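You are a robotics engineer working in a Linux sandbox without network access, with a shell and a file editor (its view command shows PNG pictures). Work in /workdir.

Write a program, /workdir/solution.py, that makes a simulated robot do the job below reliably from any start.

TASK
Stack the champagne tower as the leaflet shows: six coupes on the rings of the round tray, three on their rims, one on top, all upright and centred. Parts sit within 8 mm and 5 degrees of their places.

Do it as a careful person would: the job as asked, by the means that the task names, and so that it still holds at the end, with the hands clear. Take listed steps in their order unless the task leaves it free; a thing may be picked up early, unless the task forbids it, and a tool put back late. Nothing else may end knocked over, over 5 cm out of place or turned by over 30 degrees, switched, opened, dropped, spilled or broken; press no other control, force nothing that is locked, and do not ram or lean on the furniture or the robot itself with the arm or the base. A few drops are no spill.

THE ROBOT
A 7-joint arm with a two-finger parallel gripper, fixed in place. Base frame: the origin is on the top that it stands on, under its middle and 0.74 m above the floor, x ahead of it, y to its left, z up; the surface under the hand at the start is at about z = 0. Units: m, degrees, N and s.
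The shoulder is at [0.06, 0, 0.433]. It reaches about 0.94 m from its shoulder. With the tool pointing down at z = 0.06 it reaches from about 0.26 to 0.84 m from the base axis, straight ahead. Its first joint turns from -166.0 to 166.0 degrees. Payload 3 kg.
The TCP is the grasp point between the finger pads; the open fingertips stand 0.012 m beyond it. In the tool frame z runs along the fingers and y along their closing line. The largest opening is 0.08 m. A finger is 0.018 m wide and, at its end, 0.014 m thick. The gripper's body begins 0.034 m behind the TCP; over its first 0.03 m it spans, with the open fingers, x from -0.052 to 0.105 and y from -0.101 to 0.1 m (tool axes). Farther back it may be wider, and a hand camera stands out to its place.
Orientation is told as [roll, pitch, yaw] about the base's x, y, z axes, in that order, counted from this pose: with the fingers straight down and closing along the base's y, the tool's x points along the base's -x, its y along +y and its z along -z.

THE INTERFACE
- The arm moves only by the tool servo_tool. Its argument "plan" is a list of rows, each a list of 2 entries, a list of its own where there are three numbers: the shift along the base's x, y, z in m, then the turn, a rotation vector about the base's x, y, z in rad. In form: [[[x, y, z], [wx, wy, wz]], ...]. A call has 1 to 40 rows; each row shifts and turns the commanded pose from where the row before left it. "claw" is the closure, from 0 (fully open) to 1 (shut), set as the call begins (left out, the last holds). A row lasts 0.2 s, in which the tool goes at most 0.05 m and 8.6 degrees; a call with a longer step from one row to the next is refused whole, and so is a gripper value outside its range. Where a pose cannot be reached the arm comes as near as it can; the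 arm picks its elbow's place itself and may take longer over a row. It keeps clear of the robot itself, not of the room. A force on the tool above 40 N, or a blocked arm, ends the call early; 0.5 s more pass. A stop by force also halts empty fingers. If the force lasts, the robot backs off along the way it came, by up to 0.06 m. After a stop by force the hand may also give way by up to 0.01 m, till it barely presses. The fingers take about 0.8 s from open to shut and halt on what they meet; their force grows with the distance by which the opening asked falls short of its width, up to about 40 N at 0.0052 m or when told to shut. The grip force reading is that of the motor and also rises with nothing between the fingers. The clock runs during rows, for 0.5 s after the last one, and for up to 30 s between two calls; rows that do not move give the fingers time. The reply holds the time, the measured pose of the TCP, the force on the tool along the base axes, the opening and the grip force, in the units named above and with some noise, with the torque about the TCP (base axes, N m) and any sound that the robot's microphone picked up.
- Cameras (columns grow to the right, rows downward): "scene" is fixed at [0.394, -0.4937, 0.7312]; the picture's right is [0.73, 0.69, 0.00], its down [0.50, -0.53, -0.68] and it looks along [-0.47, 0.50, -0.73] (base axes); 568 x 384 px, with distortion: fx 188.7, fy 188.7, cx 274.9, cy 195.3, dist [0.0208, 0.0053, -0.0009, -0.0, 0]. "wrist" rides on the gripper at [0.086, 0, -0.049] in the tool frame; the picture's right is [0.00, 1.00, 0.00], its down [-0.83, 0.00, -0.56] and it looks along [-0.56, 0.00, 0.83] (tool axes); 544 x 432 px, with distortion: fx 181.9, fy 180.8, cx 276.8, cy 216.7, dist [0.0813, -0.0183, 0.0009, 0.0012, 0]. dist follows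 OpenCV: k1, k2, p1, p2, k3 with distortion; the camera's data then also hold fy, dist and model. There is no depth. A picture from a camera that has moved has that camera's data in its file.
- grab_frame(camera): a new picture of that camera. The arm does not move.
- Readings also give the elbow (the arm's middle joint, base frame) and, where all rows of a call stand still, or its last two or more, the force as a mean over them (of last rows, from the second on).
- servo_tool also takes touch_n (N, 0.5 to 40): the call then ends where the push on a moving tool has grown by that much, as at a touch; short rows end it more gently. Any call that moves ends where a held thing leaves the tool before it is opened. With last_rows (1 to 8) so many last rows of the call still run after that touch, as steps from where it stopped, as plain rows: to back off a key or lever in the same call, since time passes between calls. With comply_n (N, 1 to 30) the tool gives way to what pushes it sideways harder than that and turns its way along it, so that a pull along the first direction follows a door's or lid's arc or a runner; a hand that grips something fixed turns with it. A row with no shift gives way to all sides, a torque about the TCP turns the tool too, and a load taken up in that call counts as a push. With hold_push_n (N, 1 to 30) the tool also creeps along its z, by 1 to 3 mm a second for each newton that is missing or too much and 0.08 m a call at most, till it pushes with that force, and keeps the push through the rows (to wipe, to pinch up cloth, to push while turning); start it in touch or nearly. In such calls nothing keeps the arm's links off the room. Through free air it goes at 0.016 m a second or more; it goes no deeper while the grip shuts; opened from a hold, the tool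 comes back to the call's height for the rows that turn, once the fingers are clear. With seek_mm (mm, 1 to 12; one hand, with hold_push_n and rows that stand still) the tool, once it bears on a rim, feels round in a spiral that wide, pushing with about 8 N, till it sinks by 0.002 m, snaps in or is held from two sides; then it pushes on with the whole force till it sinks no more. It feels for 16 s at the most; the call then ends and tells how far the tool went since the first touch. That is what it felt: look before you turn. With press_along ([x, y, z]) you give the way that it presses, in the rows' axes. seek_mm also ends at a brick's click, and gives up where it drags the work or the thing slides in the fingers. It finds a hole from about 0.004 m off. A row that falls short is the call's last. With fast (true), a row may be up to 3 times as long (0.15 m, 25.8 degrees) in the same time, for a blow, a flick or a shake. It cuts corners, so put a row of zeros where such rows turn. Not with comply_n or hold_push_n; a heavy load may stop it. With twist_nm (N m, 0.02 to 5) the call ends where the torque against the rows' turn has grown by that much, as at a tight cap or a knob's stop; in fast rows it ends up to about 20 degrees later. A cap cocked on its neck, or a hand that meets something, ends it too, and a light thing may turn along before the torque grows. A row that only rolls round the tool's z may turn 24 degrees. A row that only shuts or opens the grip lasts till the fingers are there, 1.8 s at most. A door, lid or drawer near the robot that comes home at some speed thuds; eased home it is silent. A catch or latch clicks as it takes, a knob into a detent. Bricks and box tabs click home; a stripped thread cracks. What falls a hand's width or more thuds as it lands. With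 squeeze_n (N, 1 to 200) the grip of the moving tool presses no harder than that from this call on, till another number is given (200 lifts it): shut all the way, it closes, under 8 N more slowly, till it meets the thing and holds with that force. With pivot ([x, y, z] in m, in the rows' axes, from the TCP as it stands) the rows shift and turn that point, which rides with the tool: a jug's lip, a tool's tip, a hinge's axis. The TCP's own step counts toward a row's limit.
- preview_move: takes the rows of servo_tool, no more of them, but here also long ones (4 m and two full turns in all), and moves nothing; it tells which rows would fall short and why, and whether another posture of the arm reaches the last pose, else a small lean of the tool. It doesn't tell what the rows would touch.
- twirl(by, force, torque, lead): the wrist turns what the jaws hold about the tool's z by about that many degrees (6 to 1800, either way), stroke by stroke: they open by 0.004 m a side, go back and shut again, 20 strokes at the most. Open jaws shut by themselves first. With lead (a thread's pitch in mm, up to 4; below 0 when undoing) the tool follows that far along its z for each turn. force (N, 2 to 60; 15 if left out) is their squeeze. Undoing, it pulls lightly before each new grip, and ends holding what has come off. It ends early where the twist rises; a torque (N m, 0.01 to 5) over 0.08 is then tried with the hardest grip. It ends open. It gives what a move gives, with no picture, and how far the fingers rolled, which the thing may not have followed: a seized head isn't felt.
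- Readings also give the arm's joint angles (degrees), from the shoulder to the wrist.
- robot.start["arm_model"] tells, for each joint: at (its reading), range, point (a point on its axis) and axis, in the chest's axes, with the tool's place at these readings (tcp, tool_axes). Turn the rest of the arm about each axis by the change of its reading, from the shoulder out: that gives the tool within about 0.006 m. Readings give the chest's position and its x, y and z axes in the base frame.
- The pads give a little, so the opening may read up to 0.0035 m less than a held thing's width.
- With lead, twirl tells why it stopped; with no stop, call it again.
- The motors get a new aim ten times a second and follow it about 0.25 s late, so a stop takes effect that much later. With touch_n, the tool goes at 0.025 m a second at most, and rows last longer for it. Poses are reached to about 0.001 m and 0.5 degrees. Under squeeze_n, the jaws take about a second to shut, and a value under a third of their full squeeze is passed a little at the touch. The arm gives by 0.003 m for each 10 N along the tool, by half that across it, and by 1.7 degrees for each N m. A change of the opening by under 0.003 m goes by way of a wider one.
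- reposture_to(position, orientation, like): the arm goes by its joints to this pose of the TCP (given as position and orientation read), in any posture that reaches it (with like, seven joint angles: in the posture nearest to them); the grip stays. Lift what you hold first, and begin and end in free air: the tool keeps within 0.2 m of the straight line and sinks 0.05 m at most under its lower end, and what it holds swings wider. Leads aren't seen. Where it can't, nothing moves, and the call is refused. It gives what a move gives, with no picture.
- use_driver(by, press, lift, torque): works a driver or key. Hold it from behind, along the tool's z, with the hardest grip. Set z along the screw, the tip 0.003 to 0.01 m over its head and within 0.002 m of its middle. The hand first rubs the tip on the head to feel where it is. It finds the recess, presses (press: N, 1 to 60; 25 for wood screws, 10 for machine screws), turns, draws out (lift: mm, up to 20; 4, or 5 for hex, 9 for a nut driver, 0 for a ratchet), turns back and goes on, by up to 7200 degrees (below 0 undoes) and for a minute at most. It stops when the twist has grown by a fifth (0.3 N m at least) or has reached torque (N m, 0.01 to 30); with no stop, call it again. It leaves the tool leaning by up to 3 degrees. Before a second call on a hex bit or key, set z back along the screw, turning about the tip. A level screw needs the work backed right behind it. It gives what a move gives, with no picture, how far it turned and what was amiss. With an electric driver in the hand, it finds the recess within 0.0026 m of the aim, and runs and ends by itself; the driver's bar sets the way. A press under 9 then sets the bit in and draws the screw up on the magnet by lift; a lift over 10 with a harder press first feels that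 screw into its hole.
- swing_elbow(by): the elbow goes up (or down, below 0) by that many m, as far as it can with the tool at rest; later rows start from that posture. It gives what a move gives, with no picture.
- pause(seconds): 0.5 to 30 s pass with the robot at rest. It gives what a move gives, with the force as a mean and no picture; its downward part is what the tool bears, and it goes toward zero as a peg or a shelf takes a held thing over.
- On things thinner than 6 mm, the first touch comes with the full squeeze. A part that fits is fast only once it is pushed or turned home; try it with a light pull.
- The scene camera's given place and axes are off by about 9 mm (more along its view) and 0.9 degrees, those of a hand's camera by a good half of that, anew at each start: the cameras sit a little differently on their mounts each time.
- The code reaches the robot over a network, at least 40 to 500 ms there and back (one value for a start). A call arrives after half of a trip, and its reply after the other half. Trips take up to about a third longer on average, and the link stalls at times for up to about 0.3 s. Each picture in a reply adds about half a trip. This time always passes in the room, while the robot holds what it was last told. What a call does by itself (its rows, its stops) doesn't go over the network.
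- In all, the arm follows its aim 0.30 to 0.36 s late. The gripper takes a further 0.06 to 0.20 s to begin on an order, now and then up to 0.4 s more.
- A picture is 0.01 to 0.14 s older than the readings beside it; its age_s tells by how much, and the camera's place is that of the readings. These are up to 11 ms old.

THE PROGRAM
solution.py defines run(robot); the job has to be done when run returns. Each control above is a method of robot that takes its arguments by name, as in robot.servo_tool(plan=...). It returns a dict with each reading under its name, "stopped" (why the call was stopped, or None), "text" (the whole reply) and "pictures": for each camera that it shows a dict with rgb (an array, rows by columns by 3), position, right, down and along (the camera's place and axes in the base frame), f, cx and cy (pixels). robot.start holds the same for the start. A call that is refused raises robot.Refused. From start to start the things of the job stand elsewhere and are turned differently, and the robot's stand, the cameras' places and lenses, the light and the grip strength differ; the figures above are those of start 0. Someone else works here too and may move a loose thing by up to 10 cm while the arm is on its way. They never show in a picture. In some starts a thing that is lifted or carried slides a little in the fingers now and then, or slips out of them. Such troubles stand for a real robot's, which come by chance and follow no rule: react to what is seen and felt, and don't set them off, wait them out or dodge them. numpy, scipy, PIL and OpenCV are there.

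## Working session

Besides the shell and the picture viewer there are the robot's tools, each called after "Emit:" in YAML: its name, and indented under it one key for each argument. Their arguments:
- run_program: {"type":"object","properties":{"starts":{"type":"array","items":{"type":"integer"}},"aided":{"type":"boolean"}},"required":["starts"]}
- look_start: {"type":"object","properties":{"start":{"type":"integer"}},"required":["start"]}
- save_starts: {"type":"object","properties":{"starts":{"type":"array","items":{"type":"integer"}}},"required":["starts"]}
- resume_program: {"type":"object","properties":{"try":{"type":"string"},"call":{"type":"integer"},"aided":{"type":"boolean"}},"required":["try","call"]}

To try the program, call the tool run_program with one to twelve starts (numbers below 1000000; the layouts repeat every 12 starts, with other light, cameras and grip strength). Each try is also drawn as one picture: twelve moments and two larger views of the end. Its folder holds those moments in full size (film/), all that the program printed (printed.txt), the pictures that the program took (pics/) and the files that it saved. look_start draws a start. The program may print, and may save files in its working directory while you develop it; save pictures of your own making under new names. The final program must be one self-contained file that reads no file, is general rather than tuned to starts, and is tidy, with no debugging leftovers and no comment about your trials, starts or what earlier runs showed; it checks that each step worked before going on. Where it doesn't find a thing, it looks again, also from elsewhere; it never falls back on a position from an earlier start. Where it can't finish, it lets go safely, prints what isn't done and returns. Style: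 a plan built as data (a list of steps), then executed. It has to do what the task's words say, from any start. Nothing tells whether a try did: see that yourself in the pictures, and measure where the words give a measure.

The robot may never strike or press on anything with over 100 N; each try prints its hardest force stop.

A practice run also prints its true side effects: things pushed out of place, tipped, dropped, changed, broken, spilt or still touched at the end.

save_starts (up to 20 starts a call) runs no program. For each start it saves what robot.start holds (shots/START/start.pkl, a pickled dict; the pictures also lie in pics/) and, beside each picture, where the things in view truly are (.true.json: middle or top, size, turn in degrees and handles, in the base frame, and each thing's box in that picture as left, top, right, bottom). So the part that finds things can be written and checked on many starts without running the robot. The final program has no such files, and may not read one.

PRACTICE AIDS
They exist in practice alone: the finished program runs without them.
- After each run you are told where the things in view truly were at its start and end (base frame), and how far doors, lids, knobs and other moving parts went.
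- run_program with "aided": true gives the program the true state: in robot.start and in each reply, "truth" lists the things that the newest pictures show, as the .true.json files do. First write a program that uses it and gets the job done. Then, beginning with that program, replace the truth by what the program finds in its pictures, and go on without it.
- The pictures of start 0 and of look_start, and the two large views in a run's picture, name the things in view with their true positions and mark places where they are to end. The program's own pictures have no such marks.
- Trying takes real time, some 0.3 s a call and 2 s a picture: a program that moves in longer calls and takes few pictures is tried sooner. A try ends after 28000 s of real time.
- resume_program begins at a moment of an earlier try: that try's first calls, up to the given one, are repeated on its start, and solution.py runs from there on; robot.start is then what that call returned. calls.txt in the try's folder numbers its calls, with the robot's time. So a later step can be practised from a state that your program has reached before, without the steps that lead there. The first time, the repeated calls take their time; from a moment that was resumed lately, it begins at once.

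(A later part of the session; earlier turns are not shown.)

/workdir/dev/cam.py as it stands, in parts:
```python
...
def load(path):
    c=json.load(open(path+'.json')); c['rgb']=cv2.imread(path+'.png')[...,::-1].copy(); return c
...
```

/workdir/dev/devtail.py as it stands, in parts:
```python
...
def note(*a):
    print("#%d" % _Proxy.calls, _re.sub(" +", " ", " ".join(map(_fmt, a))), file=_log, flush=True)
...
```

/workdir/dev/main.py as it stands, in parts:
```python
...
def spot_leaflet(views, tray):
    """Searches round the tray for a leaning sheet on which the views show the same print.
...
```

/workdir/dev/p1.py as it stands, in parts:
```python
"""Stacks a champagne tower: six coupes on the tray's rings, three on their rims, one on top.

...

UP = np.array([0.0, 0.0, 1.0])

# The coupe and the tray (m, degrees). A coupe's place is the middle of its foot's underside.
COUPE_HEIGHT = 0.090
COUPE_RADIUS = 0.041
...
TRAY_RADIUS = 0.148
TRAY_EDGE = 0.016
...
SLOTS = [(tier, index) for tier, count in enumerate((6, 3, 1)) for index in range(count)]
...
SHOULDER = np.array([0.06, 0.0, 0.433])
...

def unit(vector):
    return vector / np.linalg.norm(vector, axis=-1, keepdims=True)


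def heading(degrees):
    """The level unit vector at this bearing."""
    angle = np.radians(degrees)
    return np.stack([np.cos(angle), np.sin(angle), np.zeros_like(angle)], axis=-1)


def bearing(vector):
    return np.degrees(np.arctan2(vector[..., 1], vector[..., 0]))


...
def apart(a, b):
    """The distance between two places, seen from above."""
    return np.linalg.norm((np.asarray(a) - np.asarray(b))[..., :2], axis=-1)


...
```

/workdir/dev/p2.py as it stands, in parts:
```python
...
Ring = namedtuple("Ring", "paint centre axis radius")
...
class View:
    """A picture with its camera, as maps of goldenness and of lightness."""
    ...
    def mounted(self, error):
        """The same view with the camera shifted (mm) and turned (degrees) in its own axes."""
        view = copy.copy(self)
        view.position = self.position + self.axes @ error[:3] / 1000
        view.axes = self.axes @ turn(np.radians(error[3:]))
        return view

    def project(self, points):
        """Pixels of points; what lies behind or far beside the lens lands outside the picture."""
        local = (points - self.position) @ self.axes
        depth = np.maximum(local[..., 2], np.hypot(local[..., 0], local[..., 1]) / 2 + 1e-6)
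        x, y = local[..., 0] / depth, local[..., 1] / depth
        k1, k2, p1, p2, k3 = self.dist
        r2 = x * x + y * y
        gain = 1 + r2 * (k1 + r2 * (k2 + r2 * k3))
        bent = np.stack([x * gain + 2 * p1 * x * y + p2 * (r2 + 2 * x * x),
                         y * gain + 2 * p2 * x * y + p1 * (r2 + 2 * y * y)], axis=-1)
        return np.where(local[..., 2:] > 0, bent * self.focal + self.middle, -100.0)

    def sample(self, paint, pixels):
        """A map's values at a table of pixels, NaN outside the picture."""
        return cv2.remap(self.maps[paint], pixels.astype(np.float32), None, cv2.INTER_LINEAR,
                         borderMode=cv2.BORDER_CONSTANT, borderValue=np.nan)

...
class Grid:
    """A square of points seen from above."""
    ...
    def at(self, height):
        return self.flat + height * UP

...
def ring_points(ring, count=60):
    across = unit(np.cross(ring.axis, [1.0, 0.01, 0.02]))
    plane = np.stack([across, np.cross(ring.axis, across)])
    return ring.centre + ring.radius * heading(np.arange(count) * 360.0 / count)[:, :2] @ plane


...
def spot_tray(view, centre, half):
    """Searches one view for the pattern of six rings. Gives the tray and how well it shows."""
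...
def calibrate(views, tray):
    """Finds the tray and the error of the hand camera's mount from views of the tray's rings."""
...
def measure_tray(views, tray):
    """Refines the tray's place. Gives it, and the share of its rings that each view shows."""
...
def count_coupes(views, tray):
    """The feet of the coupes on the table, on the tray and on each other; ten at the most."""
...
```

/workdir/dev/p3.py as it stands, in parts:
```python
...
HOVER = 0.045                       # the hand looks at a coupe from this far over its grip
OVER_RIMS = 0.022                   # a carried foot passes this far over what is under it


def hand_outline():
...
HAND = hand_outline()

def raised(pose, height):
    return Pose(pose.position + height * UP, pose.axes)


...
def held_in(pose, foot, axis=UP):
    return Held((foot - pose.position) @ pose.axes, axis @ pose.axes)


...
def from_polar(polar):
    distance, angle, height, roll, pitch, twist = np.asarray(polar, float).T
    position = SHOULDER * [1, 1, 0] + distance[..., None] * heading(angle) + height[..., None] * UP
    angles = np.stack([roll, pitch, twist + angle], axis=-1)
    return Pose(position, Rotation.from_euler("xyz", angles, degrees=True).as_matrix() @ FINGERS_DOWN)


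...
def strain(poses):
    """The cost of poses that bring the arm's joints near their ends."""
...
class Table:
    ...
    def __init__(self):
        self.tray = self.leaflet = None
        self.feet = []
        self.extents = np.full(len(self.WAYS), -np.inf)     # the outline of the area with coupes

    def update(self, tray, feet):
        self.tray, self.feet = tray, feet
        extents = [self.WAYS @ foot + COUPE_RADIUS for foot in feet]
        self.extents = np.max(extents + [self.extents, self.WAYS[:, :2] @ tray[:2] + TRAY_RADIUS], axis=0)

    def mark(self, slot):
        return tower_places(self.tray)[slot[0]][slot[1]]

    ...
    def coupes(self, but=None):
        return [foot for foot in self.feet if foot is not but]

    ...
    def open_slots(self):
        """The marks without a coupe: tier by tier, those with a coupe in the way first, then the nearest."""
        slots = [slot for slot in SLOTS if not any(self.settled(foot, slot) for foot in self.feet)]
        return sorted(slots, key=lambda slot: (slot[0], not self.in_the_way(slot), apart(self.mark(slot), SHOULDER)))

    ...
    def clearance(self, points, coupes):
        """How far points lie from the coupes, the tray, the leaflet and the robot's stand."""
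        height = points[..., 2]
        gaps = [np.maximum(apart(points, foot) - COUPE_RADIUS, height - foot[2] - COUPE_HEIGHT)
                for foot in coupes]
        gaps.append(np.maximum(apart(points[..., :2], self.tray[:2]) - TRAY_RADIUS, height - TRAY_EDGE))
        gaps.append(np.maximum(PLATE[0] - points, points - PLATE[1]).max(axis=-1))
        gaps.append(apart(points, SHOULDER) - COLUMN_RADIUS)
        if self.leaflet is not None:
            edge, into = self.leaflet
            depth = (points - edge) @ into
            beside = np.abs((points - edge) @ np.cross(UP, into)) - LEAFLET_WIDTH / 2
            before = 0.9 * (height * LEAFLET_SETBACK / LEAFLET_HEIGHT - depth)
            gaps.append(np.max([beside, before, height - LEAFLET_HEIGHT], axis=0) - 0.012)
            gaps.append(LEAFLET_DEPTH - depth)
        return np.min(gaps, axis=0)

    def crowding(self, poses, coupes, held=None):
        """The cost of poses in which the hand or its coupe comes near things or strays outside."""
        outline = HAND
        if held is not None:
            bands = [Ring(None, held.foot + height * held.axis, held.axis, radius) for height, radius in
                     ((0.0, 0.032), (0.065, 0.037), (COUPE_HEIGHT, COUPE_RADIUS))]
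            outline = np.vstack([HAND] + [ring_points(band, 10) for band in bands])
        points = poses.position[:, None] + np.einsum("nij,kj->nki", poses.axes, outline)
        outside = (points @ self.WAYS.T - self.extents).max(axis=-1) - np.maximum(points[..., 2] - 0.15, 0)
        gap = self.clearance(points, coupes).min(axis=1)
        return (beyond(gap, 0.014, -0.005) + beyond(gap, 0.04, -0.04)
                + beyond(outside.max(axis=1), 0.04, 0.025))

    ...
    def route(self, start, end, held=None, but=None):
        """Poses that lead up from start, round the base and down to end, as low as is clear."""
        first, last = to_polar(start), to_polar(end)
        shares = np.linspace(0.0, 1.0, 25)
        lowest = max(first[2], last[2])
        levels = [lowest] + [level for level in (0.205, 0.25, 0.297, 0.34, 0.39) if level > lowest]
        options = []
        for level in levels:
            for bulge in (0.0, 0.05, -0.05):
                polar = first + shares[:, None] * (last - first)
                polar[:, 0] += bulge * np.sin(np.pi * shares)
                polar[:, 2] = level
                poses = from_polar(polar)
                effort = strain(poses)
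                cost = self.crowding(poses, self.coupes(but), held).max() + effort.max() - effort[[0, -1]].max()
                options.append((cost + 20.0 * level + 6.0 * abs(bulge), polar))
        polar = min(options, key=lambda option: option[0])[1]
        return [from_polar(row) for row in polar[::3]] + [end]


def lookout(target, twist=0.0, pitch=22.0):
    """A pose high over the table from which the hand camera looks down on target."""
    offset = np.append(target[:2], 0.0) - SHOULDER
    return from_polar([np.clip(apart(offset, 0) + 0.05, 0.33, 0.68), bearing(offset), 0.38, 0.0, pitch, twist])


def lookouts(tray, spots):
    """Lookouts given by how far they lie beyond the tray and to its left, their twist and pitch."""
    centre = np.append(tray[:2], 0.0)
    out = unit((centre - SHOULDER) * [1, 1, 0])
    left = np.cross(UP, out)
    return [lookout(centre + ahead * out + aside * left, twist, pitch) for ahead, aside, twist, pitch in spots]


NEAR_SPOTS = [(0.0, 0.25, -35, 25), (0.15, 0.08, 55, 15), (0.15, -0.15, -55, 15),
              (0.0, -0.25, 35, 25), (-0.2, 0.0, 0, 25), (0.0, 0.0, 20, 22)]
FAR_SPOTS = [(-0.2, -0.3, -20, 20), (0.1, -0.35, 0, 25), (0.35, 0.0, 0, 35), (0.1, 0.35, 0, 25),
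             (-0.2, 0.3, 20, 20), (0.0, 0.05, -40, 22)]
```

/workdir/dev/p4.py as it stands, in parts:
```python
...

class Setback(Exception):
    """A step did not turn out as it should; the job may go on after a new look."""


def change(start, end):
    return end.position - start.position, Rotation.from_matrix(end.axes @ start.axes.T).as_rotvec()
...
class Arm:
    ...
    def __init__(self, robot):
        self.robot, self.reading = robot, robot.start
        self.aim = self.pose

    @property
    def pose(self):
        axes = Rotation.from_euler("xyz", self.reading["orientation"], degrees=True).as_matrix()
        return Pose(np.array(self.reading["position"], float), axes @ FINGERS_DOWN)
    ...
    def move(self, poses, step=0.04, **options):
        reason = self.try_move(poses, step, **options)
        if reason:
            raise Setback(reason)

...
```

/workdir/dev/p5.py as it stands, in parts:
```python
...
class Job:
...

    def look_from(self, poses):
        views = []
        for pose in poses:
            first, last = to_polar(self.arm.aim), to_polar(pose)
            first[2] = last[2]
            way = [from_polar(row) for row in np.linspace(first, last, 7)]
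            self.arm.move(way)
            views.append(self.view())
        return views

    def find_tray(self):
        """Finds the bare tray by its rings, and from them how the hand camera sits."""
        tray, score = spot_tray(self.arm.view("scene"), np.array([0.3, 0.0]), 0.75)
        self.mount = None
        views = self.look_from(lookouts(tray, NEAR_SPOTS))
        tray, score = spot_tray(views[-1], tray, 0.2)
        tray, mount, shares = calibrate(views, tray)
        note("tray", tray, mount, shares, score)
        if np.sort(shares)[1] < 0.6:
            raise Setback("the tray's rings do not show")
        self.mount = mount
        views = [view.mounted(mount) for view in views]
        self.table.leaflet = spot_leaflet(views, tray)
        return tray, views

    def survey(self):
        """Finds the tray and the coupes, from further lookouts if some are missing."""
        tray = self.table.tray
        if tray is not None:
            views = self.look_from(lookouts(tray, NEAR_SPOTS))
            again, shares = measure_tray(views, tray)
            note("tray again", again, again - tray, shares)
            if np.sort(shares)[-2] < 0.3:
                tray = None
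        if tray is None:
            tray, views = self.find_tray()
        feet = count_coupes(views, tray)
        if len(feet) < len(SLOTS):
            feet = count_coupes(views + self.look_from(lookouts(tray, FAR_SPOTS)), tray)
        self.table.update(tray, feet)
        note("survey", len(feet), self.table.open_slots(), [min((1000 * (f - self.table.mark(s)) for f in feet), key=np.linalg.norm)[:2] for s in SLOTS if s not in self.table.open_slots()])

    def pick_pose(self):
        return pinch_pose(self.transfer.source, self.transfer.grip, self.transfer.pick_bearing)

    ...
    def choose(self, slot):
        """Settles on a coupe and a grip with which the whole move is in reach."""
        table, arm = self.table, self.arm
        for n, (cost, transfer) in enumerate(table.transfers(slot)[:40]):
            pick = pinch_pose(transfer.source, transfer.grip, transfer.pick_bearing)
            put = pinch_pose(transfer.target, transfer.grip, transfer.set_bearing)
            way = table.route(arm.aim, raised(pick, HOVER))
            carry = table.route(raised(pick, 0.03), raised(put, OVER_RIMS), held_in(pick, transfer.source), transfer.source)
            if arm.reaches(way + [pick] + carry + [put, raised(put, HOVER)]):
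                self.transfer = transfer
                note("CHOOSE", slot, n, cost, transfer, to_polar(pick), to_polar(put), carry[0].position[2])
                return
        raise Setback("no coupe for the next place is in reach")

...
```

```bash
cd /workdir; for s in 2 0 3; do echo == $s; grep -E "TEXT|SETBACK|count|survey|tray|NEW leaf" runs/009_start$s/log.txt | cut -c1-250 | head -24; done
```

```text
== 2
#13 tray [ 0.5 -0.3 94.8] [ 5.5 3.6 -3. -0.1 0. -0.1] [1. 0.9667 1. 1. 1. 1. ] 0.685
#13 count (0.69 0.59 0.63 0.72 0.77 0.57 0.64 0.72 0.42 0.5)
#13 survey 10 ((0 0) (0 5) (0 1) (0 4) (0 3) (0 2) (1 0) (1 1) (1 2) (2 0)) ()
#146 tray again [ 0.5 -0.3 94.4] [-0.0004 0.0002 -0.3576] [0.4889 0.5167 0.5083 0.4333 0.4556 0.5611]
#146 count (0.61 0.46 0.58 0.78 0.78 0.7 0.68 0.64 0.69)
#149  TEXT servo_tool the wrist leant on something, up to 103 N | hardest press of base, trunk or arm so far: 45 N | stops so far: 1 | stopped in row 9: the arm was blocked (hand on something outside); the commanded pose is now the measured one (0.22
#149 SETBACK stopped in row 9: the arm was blocked (hand on something outside); the commanded pose is now the measured one (0.2267 -0.5525 0.381) 0.0226
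#150  TEXT servo_tool hardest press of base, trunk or arm so far: 45 N | stops so far: 1 (0.6634 -0.1153 0.3808) 0.0226 (-17 27.8 2.5 85.1 11.7 88.9 28.9)
#152  TEXT servo_tool hardest press of base, trunk or arm so far: 45 N | stops so far: 1 (0.6486 -0.3432 0.3792) 0.0226 (-29 32.4 2.8 78.8 -13.8 78.7 -47.5)
#154  TEXT servo_tool hardest press of base, trunk or arm so far: 45 N | stops so far: 1 (0.4974 -0.5211 0.3801) 0.0226 (-42.7 33 -14.2 78.5 19.3 80.1 44.5)
#156  TEXT servo_tool hardest press of base, trunk or arm so far: 45 N | stops so far: 1 (0.3357 -0.55 0.38) 0.0226 (-50.4 28.5 -11.3 84.8 -7.9 88.6 -31)
#158  TEXT servo_tool hardest press of base, trunk or arm so far: 45 N | stops so far: 1 (0.3426 -0.2124 0.3795) 0.0226 (-37.3 -14.4 0.4 139.8 -0.1 79.8 0.1)
#160  TEXT servo_tool hardest press of base, trunk or arm so far: 45 N | stops so far: 1 (0.5041 -0.3345 0.3808) 0.0226 (-35.2 16.7 0.6 101.2 -6.8 83.3 -15.5)
#161 tray again [ 0.5 -0.3 94.5] [-0.0005 0.0004 -0.3255] [0.4639 0.5472 0.525 0.4194 0.4444 0.55 ]
#161 count (0.58 0.63 0.46 0.8 0.72 0.78 0.66 0.63 0.68)
#162  TEXT servo_tool hardest press of base, trunk or arm so far: 45 N | stops so far: 1 (0.1307 -0.4718 0.3791) 0.0226 (-58.1 2.8 -26.1 120.9 7.5 76.2 14.3)
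#164  TEXT servo_tool the wrist leant on something, up to 69 N | hardest press of base, trunk or arm so far: 69 N | stops so far: 2 | stopped in row 9: the arm was blocked (hand on something outside); the commanded pose is now the measured one (0.226
#164 SETBACK stopped in row 9: the arm was blocked (hand on something outside); the commanded pose is now the measured one (0.2262 -0.5508 0.3799) 0.0226
#165  TEXT servo_tool hardest press of base, trunk or arm so far: 69 N | stops so far: 2 (0.6613 -0.1141 0.3818) 0.0226 (-18.7 27.4 4.7 85.7 10.6 88.7 29.9)
#167  TEXT servo_tool hardest press of base, trunk or arm so far: 69 N | stops so far: 2 (0.648 -0.3422 0.3795) 0.0226 (-32.5 32.4 7.5 78.9 -16.1 79.2 -46.2)
#169  TEXT servo_tool hardest press of base, trunk or arm so far: 69 N | stops so far: 2 (0.497 -0.5208 0.3809) 0.0226 (-44.1 32.7 -12.3 78.7 18.3 79.9 45.1)
#171  TEXT servo_tool hardest press of base, trunk or arm so far: 69 N | stops so far: 2 (0.3346 -0.549 0.3797) 0.0226 (-51.7 28 -9.6 85.5 -8.6 88.2 -30.6)
#173  TEXT servo_tool hardest press of base, trunk or arm so far: 69 N | stops so far: 2 (0.344 -0.2162 0.3806) 0.0226 (-39.9 -14 2.4 139.2 0.6 79.8 -0.5)
#175  TEXT servo_tool hardest press of base, trunk or arm so far: 69 N | stops so far: 2 (0.5025 -0.3345 0.3795) 0.0226 (-37.4 16.7 2.9 101.6 -7.2 83.2 -15)
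== 0
#13 tray [ 0.3 -0. 65.5] [ 2.4 -2.5 -4.5 -0.1 0. 0.5] [1. 1. 0.9667 1. 1. 1. ] 0.7003
#13 count (0.9 0.9 0.9 0.93 0.89 0.88 0.87 0.73 0.82 0.85)
#13 survey 10 ((0 1) (0 5) (0 3) (0 0) (0 4) (0 2) (1 1) (1 0) (1 2) (2 0)) ()
#152 tray again [ 0.3 -0. 65.4] [-0.0003 -0.0002 -0.0665] [0.5917 0.5972 0.5639 0.4917 0.6639 0.6361]
#152 count (0.89 0.9 0.93 0.83 0.84 0.86 0.82 0.84 0.81 0.78)
#152 survey 10 ((1 1) (1 0) (1 2) (2 0)) ([-2. 1.7] [-2.5 0.4] [ 0.3511 -0.6926] [-2.1 -2.1] [ 1.0527 -0.0683] [-3.4 0.7])
#227 tray again [ 0.3 -0. 64.8] [-0.0008 0.0005 -0.7215] [0.4361 0.4694 0.4833 0.4444 0.4222 0.475 ]
#227 count (0.78 0.73 0.65 0.68 0.64 0.6 0.6 0.8 0.82 0.77)
#227 survey 10 ((2 0)) ([-2.1 2.4] [-2.2 -0.2] [ 0.1096 -0.6258] [-1.9 -2.3] [1.0597 0.4065] [-3. 1.2] [-0.5 2. ] [-1.9817 -0.1444] [-0.5651 -1.7228])
#260 tray again [ 0.3 -0. 64.8] [-0.0006 0.0005 -0.6372] [0.4889 0.525 0.4833 0.4389 0.3667 0.3917]
#260 count (0.8 0.72 0.67 0.63 0.54 0.54 0.78 0.79 0.76)
#265  TEXT servo_tool the wrist leant on something, up to 41 N | hardest press of base, trunk or arm so far: 41 N | stops so far: 1 | stopped in row 9: the arm was blocked (hand on something outside); the commanded pose is now the measured one (0.542
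#265 SETBACK stopped in row 9: the arm was blocked (hand on something outside); the commanded pose is now the measured one (0.5427 -0.3202 0.3816) 0.0226
#266  TEXT servo_tool the wrist leant on something, up to 44 N | hardest press of base, trunk or arm so far: 43 N | stops so far: 2 | stopped in row 5: the arm was blocked; the commanded pose is now the measured one (0.5386 -0.2642 0.3807) 0.0226 (-5
#266 SETBACK stopped in row 5: the arm was blocked; the commanded pose is now the measured one (0.5386 -0.2642 0.3807) 0.0226
#267  TEXT servo_tool the wrist leant on something, up to 25 N | hardest press of base, trunk or arm so far: 43 N | stops so far: 3 | stopped in row 5: the arm was blocked; the commanded pose is now the measured one (0.5493 -0.2048 0.3789) 0.0226 (-5
#267 SETBACK stopped in row 5: the arm was blocked; the commanded pose is now the measured one (0.5493 -0.2048 0.3789) 0.0226
#268  TEXT servo_tool the wrist leant on something, up to 15 N | hardest press of base, trunk or arm so far: 43 N | stops so far: 4 | stopped in row 3: the arm was blocked; the commanded pose is now the measured one (0.5488 -0.1992 0.3799) 0.0226 (-5
#268 SETBACK stopped in row 3: the arm was blocked; the commanded pose is now the measured one (0.5488 -0.1992 0.3799) 0.0226
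#269  TEXT servo_tool the wrist leant on something, up to 45 N | hardest press of base, trunk or arm so far: 45 N | stops so far: 5 | stopped in row 5: the arm was blocked; the commanded pose is now the measured one (0.5363 -0.1644 0.3803) 0.0226 (-5
#269 SETBACK stopped in row 5: the arm was blocked; the commanded pose is now the measured one (0.5363 -0.1644 0.3803) 0.0226
== 3
#13 tray [ 0.5 0.1 13.5] [ 0.2 -0.4 -14.6 0.3 0.2 0.3] [1. 1. 0.9556 1. 1. 1. ] 0.5883
#13 count (0.94 0.94 0.92 0.88 0.84 0.71 0.85 0.87 0.84 0.83)
#13 survey 10 ((0 3) (0 1) (0 2) (0 5) (0 4) (0 0) (1 1) (1 2) (1 0) (2 0)) ()
#164 tray again [ 0.5 0.1 13.5] [-0.0001 -0.0001 -0.0013] [0.5194 0.5917 0.5472 0.4583 0.5694 0.7222]
#164 count (0.92 0.8 0.74 0.68 0.9 0.84 0.85 0.84 0.78 0.8)
#164 survey 10 ((1 1) (1 2) (1 0) (2 0)) ([0.1816 0.6922] [-1.6666 0.9137] [-1.9 -2.1] [-2. 3.] [-1.3971 -0.5833] [ 0.0258 -1.3435])
#241 tray again [ 0.5 0.1 13.5] [0.0001 0.0001 0.043 ] [0.5278 0.4917 0.4083 0.3889 0.4778 0.5167]
#241 count (0.78 0.82 0.72 0.75 0.63 0.75 0.62 0.8 0.86 0.81)
#241 survey 10 ((2 0)) ([-0.0934 0.4362] [-1.6584 0.4982] [-1.8 -2.2] [-1.1 3.1] [-1.8738 -1.2414] [-0.0035 -1.4239] [ 1.4784 -1.1692] [-0.9053 0.2908] [-1.7156 -0.7476])
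#273 tray again [ 0.5 0.1 13.6] [0.0002 0. 0.0904] [0.475 0.4917 0.4139 0.4944 0.4639 0.4917]
#273 count (0.77 0.73 0.71 0.67 0.72 0.6 0.43 0.72 0.82 0.77)
#276  TEXT servo_tool the wrist leant on something, up to 82 N | hardest press of base, trunk or arm so far: 68 N | stops so far: 1 | stopped in row 8: the arm was blocked (hand on something outside); the commanded pose is now the measured one (0.534
#276 SETBACK stopped in row 8: the arm was blocked (hand on something outside); the commanded pose is now the measured one (0.5346 -0.2492 0.3793) 0.0229
#277  TEXT servo_tool hardest press of base, trunk or arm so far: 68 N | stops so far: 1 (0.5348 0.384 0.3796) 0.0229 (-2.9 36.4 49.4 86.6 -10.5 88 43.5)
#279  TEXT servo_tool hardest press of base, trunk or arm so far: 68 N | stops so far: 1 (0.7031 0.2225 0.3811) 0.0229 (-11.5 42.2 49.6 77.1 -40.7 87.3 -34)
#281  TEXT servo_tool hardest press of base, trunk or arm so far: 68 N | stops so far: 1 (0.7389 -0.0112 0.3792) 0.0229 (-30.4 36.7 35.9 79.6 -8.3 77.9 59.8)
#283  TEXT servo_tool hardest press of base, trunk or arm so far: 68 N | stops so far: 1 (0.6457 -0.1532 0.3799) 0.0229 (-42.4 32.3 41.1 86.6 -29.5 93.2 -17)
#285  TEXT servo_tool hardest press of base, trunk or arm so far: 68 N | stops so far: 1 (0.3981 0.0734 0.3809) 0.0229 (-39.1 -24.7 48.6 140.8 14.3 81.8 -14.4)
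#287  TEXT servo_tool hardest press of base, trunk or arm so far: 68 N | stops so far: 1 (0.5965 0.1109 0.3829) 0.0229 (-34.2 24.4 55.5 102.4 -23.5 86.8 -3.3)
#288 tray again [ 0.5 0.1 13.6] [-0. 0.0001 0.1035] [0.4917 0.4611 0.3889 0.4583 0.4194 0.4389]
#288 count (0.8 0.72 0.72 0.65 0.7 0.62 0.44 0.75 0.84 0.74)
#289  TEXT servo_tool hardest press of base, trunk or arm so far: 68 N | stops so far: 1 (0.4555 -0.2595 0.3815) 0.0229 (-66.6 1.8 31.2 121.8 5.4 75.9 16.1)
#291  TEXT servo_tool the wrist leant on something, up to 131 N | hardest press of base, trunk or arm so far: 121 N | stops so far: 2 | stopped in row 8: the arm was blocked (hand on something outside); the commanded pose is now the measured one (0.5
#291 SETBACK stopped in row 8: the arm was blocked (hand on something outside); the commanded pose is now the measured one (0.5364 -0.2488 0.3806) 0.0229
```

View /workdir/runs/009_start3/film.png

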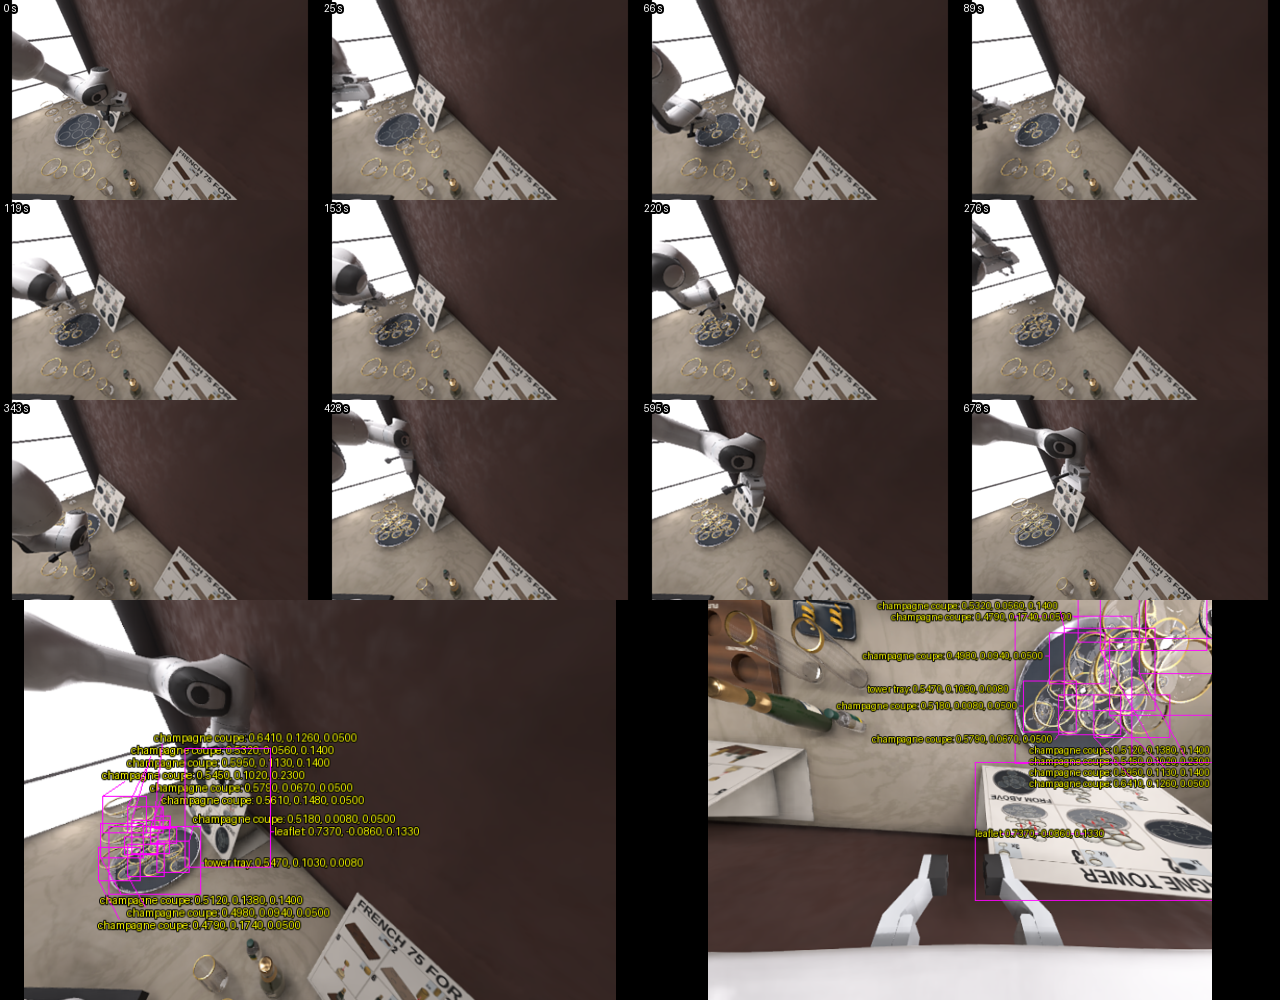

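```bash
cd /workdir
python3 - <<'E'
import pickle,numpy as np,json
from scipy.spatial.transform import Rotation as R
for s in range(12):
    st=pickle.load(open(f'shots/{s}/start.pkl','rb')); w=st['pictures']['wrist']; A=R.from_euler('xyz',st['orientation'],degrees=True).as_matrix()@np.diag([-1,1,-1.])
    T=json.load(open(f'shots/{s}/pics/000_scene.true.json'))+json.load(open(f'shots/{s}/pics/000_wrist.true.json'))
    tray=[t for t in T if 'tray' in t['name']][0]; lf=[t for t in T if t['name']=='leaflet'][0]
    a=np.radians(lf['yaw']+90); into=np.array([np.cos(a),np.sin(a),0]); c=np.array(tray['centre'])
    C=np.array([t['centre'] for t in T if 'coupe' in t['name']])-c
    print(s,w['rgb'].shape,w['f'],np.round((np.array(w['position'])-st['position'])@A,3),np.round(np.array(w['along'])@A,2),st['pictures']['scene']['f'],'wall',round((np.array(lf['centre'])-c)@into+0.0965,3),'tcp',round((np.array(st['position'])-c)@into,2),st['position'][2],'coupes depth',np.round([(C@into).min(),(C@into).max()],2),'far',np.linalg.norm(C[:,:2],axis=1).max().round(2))
E
grep -E "hold|touch|stand|sight|pinch" runs/009_start0/log.txt | cut -c1-190 | tail -32
```

```text
#137 touch stopped in row 11: the force on the tool changed by as much [0.0003 0.0005 0.0011] (1.1 -0.7 0.5) 0.0046
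#140 stand [ 0.356 -0.1198 0.005 ] [0.0018 0.0008 0. ] [[0.9667 0.6167]]
#155 sight [ 0.2277 -0.3748 0. ] [ 0.0017 -0.0001 0. ] [[0.7 0.45]]
#159 pinch [-0.0011 -0.0002 -0.0012] 0.005 40 (0.9 0.6 -0.4)
#161 hold [ 0.2254 -0.3737 0.0756] tilt 1.92 rim [-0.0012 -0.036 0.0022] [ 0.5303 -0.1407 -0.8361] [0.85 0.5333] 0.005
#163 hold [ 0.2503 -0.0438 0.1617] tilt 0.7639 rim [-0.0007 -0.0368 0.0005] [ 0.5217 -0.1485 -0.8401] [0.7833 0.6333] 0.0049
#165 hold [ 0.2486 -0.044 0.1492] tilt 0.2625 rim [-0.0009 -0.0368 0.0007] [ 0.5228 -0.1462 -0.8398] [0.7833 0.6333] 0.005
#167 touch stopped in row 11: the force on the tool changed by as much [ 0.0003 -0.0002 0.0021] (-0.2 0.6 0.7) 0.0049
#170 stand [ 0.2492 -0.0445 0.095 ] [ 0.0006 -0.001 0. ] [[0.7667 0.5 ]]
#173 sight [ 0.1542 -0.278 0. ] [ 0.0003 -0.0009 0. ] [[0.9833 0.7 ]]
#179 pinch [-0.0005 0.0007 -0.0001] 0.0044 39.7 (0.3 1.3 0.6)
#181 hold [ 0.1551 -0.2782 0.0765] tilt 0.2358 rim [-0.0014 -0.037 0.001 ] [-0.0038 -0.1683 -0.9857] [0.8 0.9667] 0.0044
#183 hold [0.3191 0.0059 0.21 ] tilt 0.6174 rim [-0.0014 -0.0369 0.0011] [-0.0025 -0.1714 -0.9852] [0.8667 0.8833] 0.0044
#185 hold [0.3181 0.0066 0.1807] tilt 0.1302 rim [-0.0015 -0.0371 0.0011] [-0.004 -0.1682 -0.9857] [0.8833 0.9 ] 0.0044
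#188 hold [0.3211 0.0056 0.1511] tilt 0.4287 rim [-0.0013 -0.0369 0.0012] [-0.0046 -0.1696 -0.9855] [0.75 0.9167] 0.0044
#191 touch stopped in row 11: the force on the tool changed by as much [-0.0003 0.0001 0.0009] (0.2 -0.2 0) 0.0044
#194 stand [0.3196 0.0058 0.095 ] [-0.0004 -0.0007 0. ] [[0.9333 0.7 ]]
#197 sight [ 0.4311 -0.3735 0. ] [ 0.0009 -0.0006 0. ] [[0.9333 0.6667]]
#201 pinch [ 0.0003 -0.0001 0.0014] 0.0041 39.5 (0.5 -0.1 -0.2)
#203 hold [ 0.4309 -0.3746 0.0753] tilt 0.5311 rim [-0.0014 0.0376 0.0024] [-0.0051 0.1685 -0.9857] [0.8833 0.9833] 0.0041
#205 hold [ 0.3281 -0.079 0.2099] tilt 0.444 rim [-0.0008 0.0375 0.0024] [-0.0059 0.1706 -0.9853] [0.85 0.95] 0.0041
#207 hold [ 0.3298 -0.0806 0.1811] tilt 0.4281 rim [-0.001 0.0375 0.0024] [-0.008 0.1692 -0.9855] [0.8833 0.95 ] 0.0041
#210 hold [ 0.3281 -0.079 0.1523] tilt 0.2337 rim [-0.0012 0.0375 0.0028] [-0.0062 0.1688 -0.9856] [0.8 0.95] 0.0041
#212 touch stopped in row 12: the force on the tool changed by as much [-0.0011 0.0003 0.0004] (0.3 0.6 0) 0.0041
#215 stand [ 0.3279 -0.0804 0.095 ] [-0.0007 0.0006 0. ] [[0.9833 0.75 ]]
#230 sight [0.407 0.3101 0. ] [0.0006 0.0001 0. ] [[0.9 0.6667]]
#235 pinch [ 0.0002 -0.0003 -0.0002] 0.0038 40.5 (0.4 0.1 -0.4)
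#237 hold [0.4071 0.3092 0.0763] tilt 1.158 rim [-0.0002 0.0373 0.0017] [ 0.197 0.1558 -0.9679] [0.8167 0.7667] 0.0038
#239 hold [ 0.2988 -0.0394 0.2504] tilt 0.4686 rim [-0.0004 0.0372 0.0018] [ 0.1987 0.1517 -0.9683] [0.8667 0.8167] 0.0038
#241 hold [ 0.2985 -0.0395 0.2409] tilt 0.2467 rim [-0.0002 0.0372 0.0018] [ 0.1961 0.1523 -0.9687] [0.8667 0.8167] 0.0037
#245 touch stopped in row 10: the force on the tool changed by as much [ 0.0016 -0.0004 0.0011] (0 -0.2 0) 0.0037
#248 stand [ 0.2989 -0.0397 0.185 ] [ 0.002 -0.0007 0. ] [[0.8833 0.7833]]Traceback (most recent call last):
  File "<stdin>", line 5, in <module>
TypeError: unsupported operand type(s) for +: 'dict' and 'dict'
```

```bash
cd /workdir; python3 - <<'E'
import pickle,numpy as np,json
from scipy.spatial.transform import Rotation as R
for s in range(12):
    st=pickle.load(open(f'shots/{s}/start.pkl','rb')); w=st['pictures']['wrist']; A=R.from_euler('xyz',st['orientation'],degrees=True).as_matrix()@np.diag([-1,1,-1.])
    T=json.load(open(f'shots/{s}/pics/000_scene.true.json'))['things']+json.load(open(f'shots/{s}/pics/000_wrist.true.json'))['things']
    tray=[t for t in T if 'tray' in t['name']][0]; lf=[t for t in T if t['name']=='leaflet'][0]
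    a=np.radians(lf['yaw']+90); into=np.array([np.cos(a),np.sin(a),0]); c=np.array(tray['centre'])
    C=np.array([t['centre'] for t in T if 'coupe' in t['name']])-c
    print(s,w['rgb'].shape,w['f'],np.round((np.array(w['position'])-st['position'])@A,3),np.round(np.array(w['along'])@A,2),st['pictures']['scene']['f'],'wall',round((np.array(lf['centre'])-c)@into+0.0965,3),'tcp',round((np.array(st['position'])-c)@into,2),st['position'][2],'coupes depth',np.round([(C@into).min(),(C@into).max()],2),'far',np.linalg.norm(C[:,:2],axis=1).max().round(2))
E
for s in 2 0 3; do echo; echo == $s; grep -E "NEW" runs/009_start$s/log.txt | cut -c1-100 | awk '{printf "%s | ", $0}' | sed 's/  NEW//g; s/champagne //g'; done
```

```text
0 (432, 544, 3) 181.9 [ 0.086 -0.    -0.048] [-0.56  0.    0.83] 188.7 wall 0.379 tcp 0.18 0.331 coupes depth [-0.14  0.13] far 0.36
1 (432, 544, 3) 181.9 [ 0.086  0.001 -0.049] [-0.56 -0.    0.83] 274.2 wall 0.367 tcp -0.12 0.2572 coupes depth [-0.22  0.12] far 0.4
2 (432, 544, 3) 181.9 [ 0.086  0.001 -0.048] [-0.56 -0.    0.83] 289.5 wall 0.372 tcp 0.1 0.3053 coupes depth [-0.15  0.14] far 0.38
3 (432, 544, 3) 181.9 [ 0.086  0.    -0.047] [-0.56  0.    0.83] 221.4 wall 0.364 tcp 0.21 0.2407 coupes depth [-0.17  0.12] far 0.38

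== 2
#54 gin miniature (-0.065 -0.415 0.051) 0 | #54 gold-rimmed flute (-0.155 -0.315 0.072) 0 | #116 gold-rimmed flute (-0.055 -0.315 0.072) 0 | #116 lemon spiral (-0.092 -0.21 0.013) 30 | #116 garnish dish (-0.12 -0.21 0.005) 0 | #116 lemon spiral (-0.148 -0.21 0.013) 30 | #148 piccolo (-0.155 -0.415 0.095) 0 | 
== 0
#9 gold-rimmed flute (0.315 -0.555 0.072) 0 | #9 gin miniature (0.415 -0.565 0.051) 0 | #16 lemon spiral (0.21 -0.592 0.013) 30 | #16 garnish dish (0.21 -0.62 0.005) 0 | #155 gold-rimmed flute (0.315 -0.655 0.072) 0 | #155 lemon spiral (0.21 -0.648 0.013) 30 | #197 piccolo (0.415 -0.655 0.095) 0 | 
== 3
#189 lemon spiral (0.083 -0.214 0.013) 30 | #189 garnish dish (0.064 -0.233 0.005) 0 | Traceback (most recent call last):
  File "<stdin>", line 6, in <module>
IndexError: list index out of range
```

```bash
cd /workdir/dev; python3 - <<'E'
s=open('p2.py').read()
s=s.replace('''    def project(self, points):''','''    def riding(self, pose):
        """The same view, told in the frame of the tool that stood at this pose."""
        view = copy.copy(self)
        view.position, view.axes = (self.position - pose.position) @ pose.axes, pose.axes.T @ self.axes
        return view

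    def project(self, points):''',1)
s=s.replace('''    def sample(self, paint, pixels):''','''    def shows(self, points):
        """How well points show: 1 if near and well inside the picture, above the fingers."""
        share = self.project(points) / self.maps["light"].shape[::-1]
        inside = ((share > (0.13, 0.16)) & (share < (0.87, 0.62))).all(axis=-1)
        return inside * np.minimum(0.45 / np.linalg.norm(points - self.position, axis=-1), 1.0) ** 2

    def sample(self, paint, pixels):''',1)
open('p2.py','w').write(s)
s=open('p1.py').read()
s=s.replace('''def unit(vector):''','''class Setback(Exception):
    """A step did not turn out as it should; the job may go on after a new look."""


def unit(vector):''',1)
open('p1.py','w').write(s)
s=open('p4.py').read()
s=s.replace('''class Setback(Exception):
    """A step did not turn out as it should; the job may go on after a new look."""


''','')
s=s.replace('''        self.aim = self.pose

    @property
    def pose''','''        self.aim = self.pose
        self.lens = View(robot.start["pictures"]["wrist"]).riding(self.pose)

    @property
    def pose''',1)
open('p4.py','w').write(s)
s=open('p3.py').read()
s=s.replace('''OVER_RIMS = 0.022                   # a carried foot passes this far over what is under it
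''','''OVER_RIMS = 0.022                   # a carried foot passes this far over what is under it
LOOKOUT_HEIGHT = 0.38
''')
s=s.replace('''    def crowding(self, poses, coupes, held=None):
        """The cost of poses in which the hand or its coupe comes near things or strays outside."""
        outline = HAND
        if held is not None:
            bands = [Ring(None, held.foot + height * held.axis, held.axis, radius) for height, radius in
                     ((0.0, 0.032), (0.065, 0.037), (COUPE_HEIGHT, COUPE_RADIUS))]
            outline = np.vstack([HAND] + [ring_points(band, 10) for band in bands])
        points = poses.position[:, None] + np.einsum("nij,kj->nki", poses.axes, outline)
''','''    def crowding(self, poses, coupes, held=None):
        """The cost of poses in which the hand or its coupe comes near things or strays outside."""
        points = outline(poses, held)
''')
s=s.replace('''def raised(pose, height):''','''def outline(poses, held=None):
    """For each pose, points on the hand and on the coupe that it holds."""
    points = [HAND]
    if held is not None:
        points += [ring_points(Ring(None, held.foot + height * held.axis, held.axis, radius), 10)
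                   for height, radius in ((0.0, 0.032), (0.065, 0.037), (COUPE_HEIGHT, COUPE_RADIUS))]
    return poses.position[:, None] + np.einsum("nij,kj->nki", poses.axes, np.vstack(points))


def raised(pose, height):''',1)
s=s.replace("for bulge in (0.0, 0.05, -0.05):\n                polar = first + shares[:, None] * (last - first)\n                polar[:, 0] += bulge * np.sin(np.pi * shares)","for bulge in (0.0, 0.05, -0.05, -0.12, -0.2):\n                polar = first + shares[:, None] * (last - first)\n                polar[:, 0] += bulge * np.sin(np.pi * shares)")
s=s.replace('''        polar = min(options, key=lambda option: option[0])[1]
        return [from_polar(row) for row in polar[::3]] + [end]
''','''        polar = min(options, key=lambda option: option[0])[1]
        if self.clearance(outline(from_polar(polar[1:]), held), self.coupes(but)).min() < 0:
            raise Setback("there is no clear way")
        return [from_polar(row) for row in polar[::3]] + [end]

    def area(self):
        """Points at the height of a rim, wherever a coupe may stand round the tray."""
        points = Grid(self.tray, 0.5, 0.08).at(COUPE_HEIGHT).reshape(-1, 3)
        return points[(apart(points[:, :2], self.tray[:2]) < 0.5) & (self.clearance(points, []) > 0.03)]

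    def lookouts(self, lens, targets, count):
        """Poses high over the table, well off the wall, that show the targets from several sides."""
        middle = bearing(np.append(self.tray[:2], 0.0) - SHOULDER) + RANDOM.uniform(-6.0, 6.0)
        polar = np.stack(np.meshgrid(np.linspace(0.33, 0.65, 5), middle + np.arange(-60.0, 61.0, 12.0),
                                     LOOKOUT_HEIGHT, 0.0, (0.0, 12.0, 24.0), np.arange(-60.0, 61.0, 30.0)),
                         axis=-1).reshape(-1, 6)
        poses = from_polar(polar)
        free = (self.clearance(outline(poses), self.feet).min(axis=1) > 0.04) & (strain(poses) < 0.6)
        shown = lens.shows(np.einsum("nki,nij->nkj", targets - poses.position[:, None], poses.axes))
        cameras = poses.position + poses.axes @ lens.position
        wanted, chosen = np.ones(len(targets)), []
        while len(chosen) < count and free.any():
            best = np.argmax(np.where(free, shown @ wanted, -1.0))
            wanted *= 0.25 ** shown[best]
            free &= apart(cameras, cameras[best]) > 0.1
            chosen.append(polar[best])
        return [from_polar(row) for row in sorted(chosen, key=lambda row: row[1])]
''')
s=s[:s.index('def lookout(target')]+'''def over_tray(tray):
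    """Lookouts that keep the hand close over the tray, turned so that the camera's mount shows."""
    offset = np.append(tray[:2], 0.0) - SHOULDER
    out = unit(offset * [1, 1, 0])
    poses = []
    for ahead, aside, pitch, twist in ((-0.15, 0.0, 0, 0), (0.02, 0.14, 18, -50), (0.08, 0.0, 24, 0),
                                       (0.02, -0.14, 18, 50), (-0.05, 0.0, 12, 90)):
        spot = offset + ahead * out + aside * np.cross(UP, out)
        poses.append(from_polar([np.clip(apart(spot, 0), 0.3, 0.66), bearing(spot), LOOKOUT_HEIGHT, 0.0, pitch, twist]))
    return poses
'''
open('p3.py','w').write(s)
s=open('p1.py').read()
s=s.replace('UP = np.array([0.0, 0.0, 1.0])\n','UP = np.array([0.0, 0.0, 1.0])\nRANDOM = np.random.default_rng(0)   # varies lookouts and grips, so that a new attempt differs\n')
open('p1.py','w').write(s)
s=open('p5.py').read()
a=s.index('    def look_from'); b=s.index('    def pick_pose')
s=s[:a]+'''    def look_from(self, poses):
        views = []
        for pose in poses:
            self.arm.move(self.table.route(self.arm.aim, pose))
            views.append(self.view())
        return views

    def look_at(self, targets):
        return self.look_from(self.table.lookouts(self.arm.lens, targets, 4))

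    def search_tray(self):
        """The tray's rough place, from the scene camera or else from a sweep of the hand camera."""
        tray, score = spot_tray(self.arm.view("scene"), np.array([0.3, 0.0]), 0.75)
        for angle in (0.0, -45.0, 45.0, -90.0, 90.0):
            if score > 0.38:
                break
            view, = self.look_from([from_polar([0.3, angle, LOOKOUT_HEIGHT, 0.0, 0.0, 0.0])])
            tray, score = spot_tray(view, SHOULDER + 0.45 * heading(angle), 0.35)
        note("search", tray, score)
        if score <= 0.38:
            raise Setback("the tray is not to be seen")
        return tray

    def find_tray(self):
        """Finds the tray by its rings, from them how the hand camera sits, and the leaflet."""
        self.mount = None
        views = self.look_from(over_tray(self.search_tray()))
        tray, score = spot_tray(views[2], views[2].position, 0.3)
        tray, mount, shares = calibrate(views, tray)
        note("tray", tray, mount, shares, score)
        if shares.min() < 0.5:
            raise Setback("the tray's rings do not show")
        views = [view.mounted(mount) for view in views]
        self.table.leaflet = spot_leaflet(views, tray)
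        note("leaflet", self.table.leaflet)
        if self.table.leaflet is None:
            raise Setback("the leaflet is not to be seen")
        self.mount, self.table.tray = mount, tray
        return views

    def survey(self):
        """Finds the tray and the coupes, and looks from elsewhere as long as some are missing."""
        table = self.table
        if self.mount is not None:
            marks = [table.mark(slot) for slot in (SLOTS[:3] + SLOTS[-1:])]
            views = self.look_at(np.array(table.feet + marks) + COUPE_HEIGHT * UP)
            tray, shares = measure_tray(views, table.tray)
            note("tray again", tray, tray - table.tray, shares)
        if self.mount is None or np.sort(shares)[-2] < 0.25:
            views = self.find_tray()
        feet = count_coupes(views, table.tray)
        for _ in range(2):
            if len(feet) < len(SLOTS):
                views += self.look_at(table.area())
                feet = count_coupes(views, table.tray)
        table.update(feet)
        note("survey", len(feet), table.open_slots(), [min((1000 * (f - table.mark(s)) for f in feet), key=np.linalg.norm)[:2].round(1) for s in SLOTS if s not in table.open_slots()])

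'''+s[b:]
s=s.replace('''            way = table.route(arm.aim, raised(pick, HOVER))
            carry = table.route(raised(pick, 0.03), raised(put, OVER_RIMS), held_in(pick, transfer.source), transfer.source)
''','''            try:
                way = table.route(arm.aim, raised(pick, HOVER))
                carry = table.route(raised(pick, 0.03), raised(put, OVER_RIMS), held_in(pick, transfer.source), transfer.source)
            except Setback:
                continue
''')
open('p5.py','w').write(s)
s=open('p3.py').read()
s=s.replace('''        self.extents = np.full(len(self.WAYS), -np.inf)     # the outline of the area with coupes

    def update(self, tray, feet):
        self.tray, self.feet = tray, feet
        extents = [self.WAYS @ foot + COUPE_RADIUS for foot in feet]
        self.extents = np.max(extents + [self.extents, self.WAYS[:, :2] @ tray[:2] + TRAY_RADIUS], axis=0)
''','''        self.extents = np.zeros(len(self.WAYS))     # the outline of the area that is known

    def update(self, feet):
        self.feet = feet
        extents = [self.WAYS @ foot + COUPE_RADIUS for foot in feet]
        self.extents = np.max(extents + [self.extents, self.WAYS[:, :2] @ self.tray[:2] + TRAY_RADIUS], axis=0)
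''')
s=s.replace('''        gaps.append(np.maximum(apart(points[..., :2], self.tray[:2]) - TRAY_RADIUS, height - TRAY_EDGE))
''','''        if self.tray is not None:
            gaps.append(np.maximum(apart(points[..., :2], self.tray[:2]) - TRAY_RADIUS, height - TRAY_EDGE))
''')
open('p3.py','w').write(s)
E
grep -n "extents" p3.py
```

```text
126:        self.extents = np.zeros(len(self.WAYS))     # the outline of the area that is known
130:        extents = [self.WAYS @ foot + COUPE_RADIUS for foot in feet]
131:        self.extents = np.max(extents + [self.extents, self.WAYS[:, :2] @ self.tray[:2] + TRAY_RADIUS], axis=0)
183:        outside = (points @ self.WAYS.T - self.extents).max(axis=-1) - np.maximum(points[..., 2] - 0.15, 0)
```

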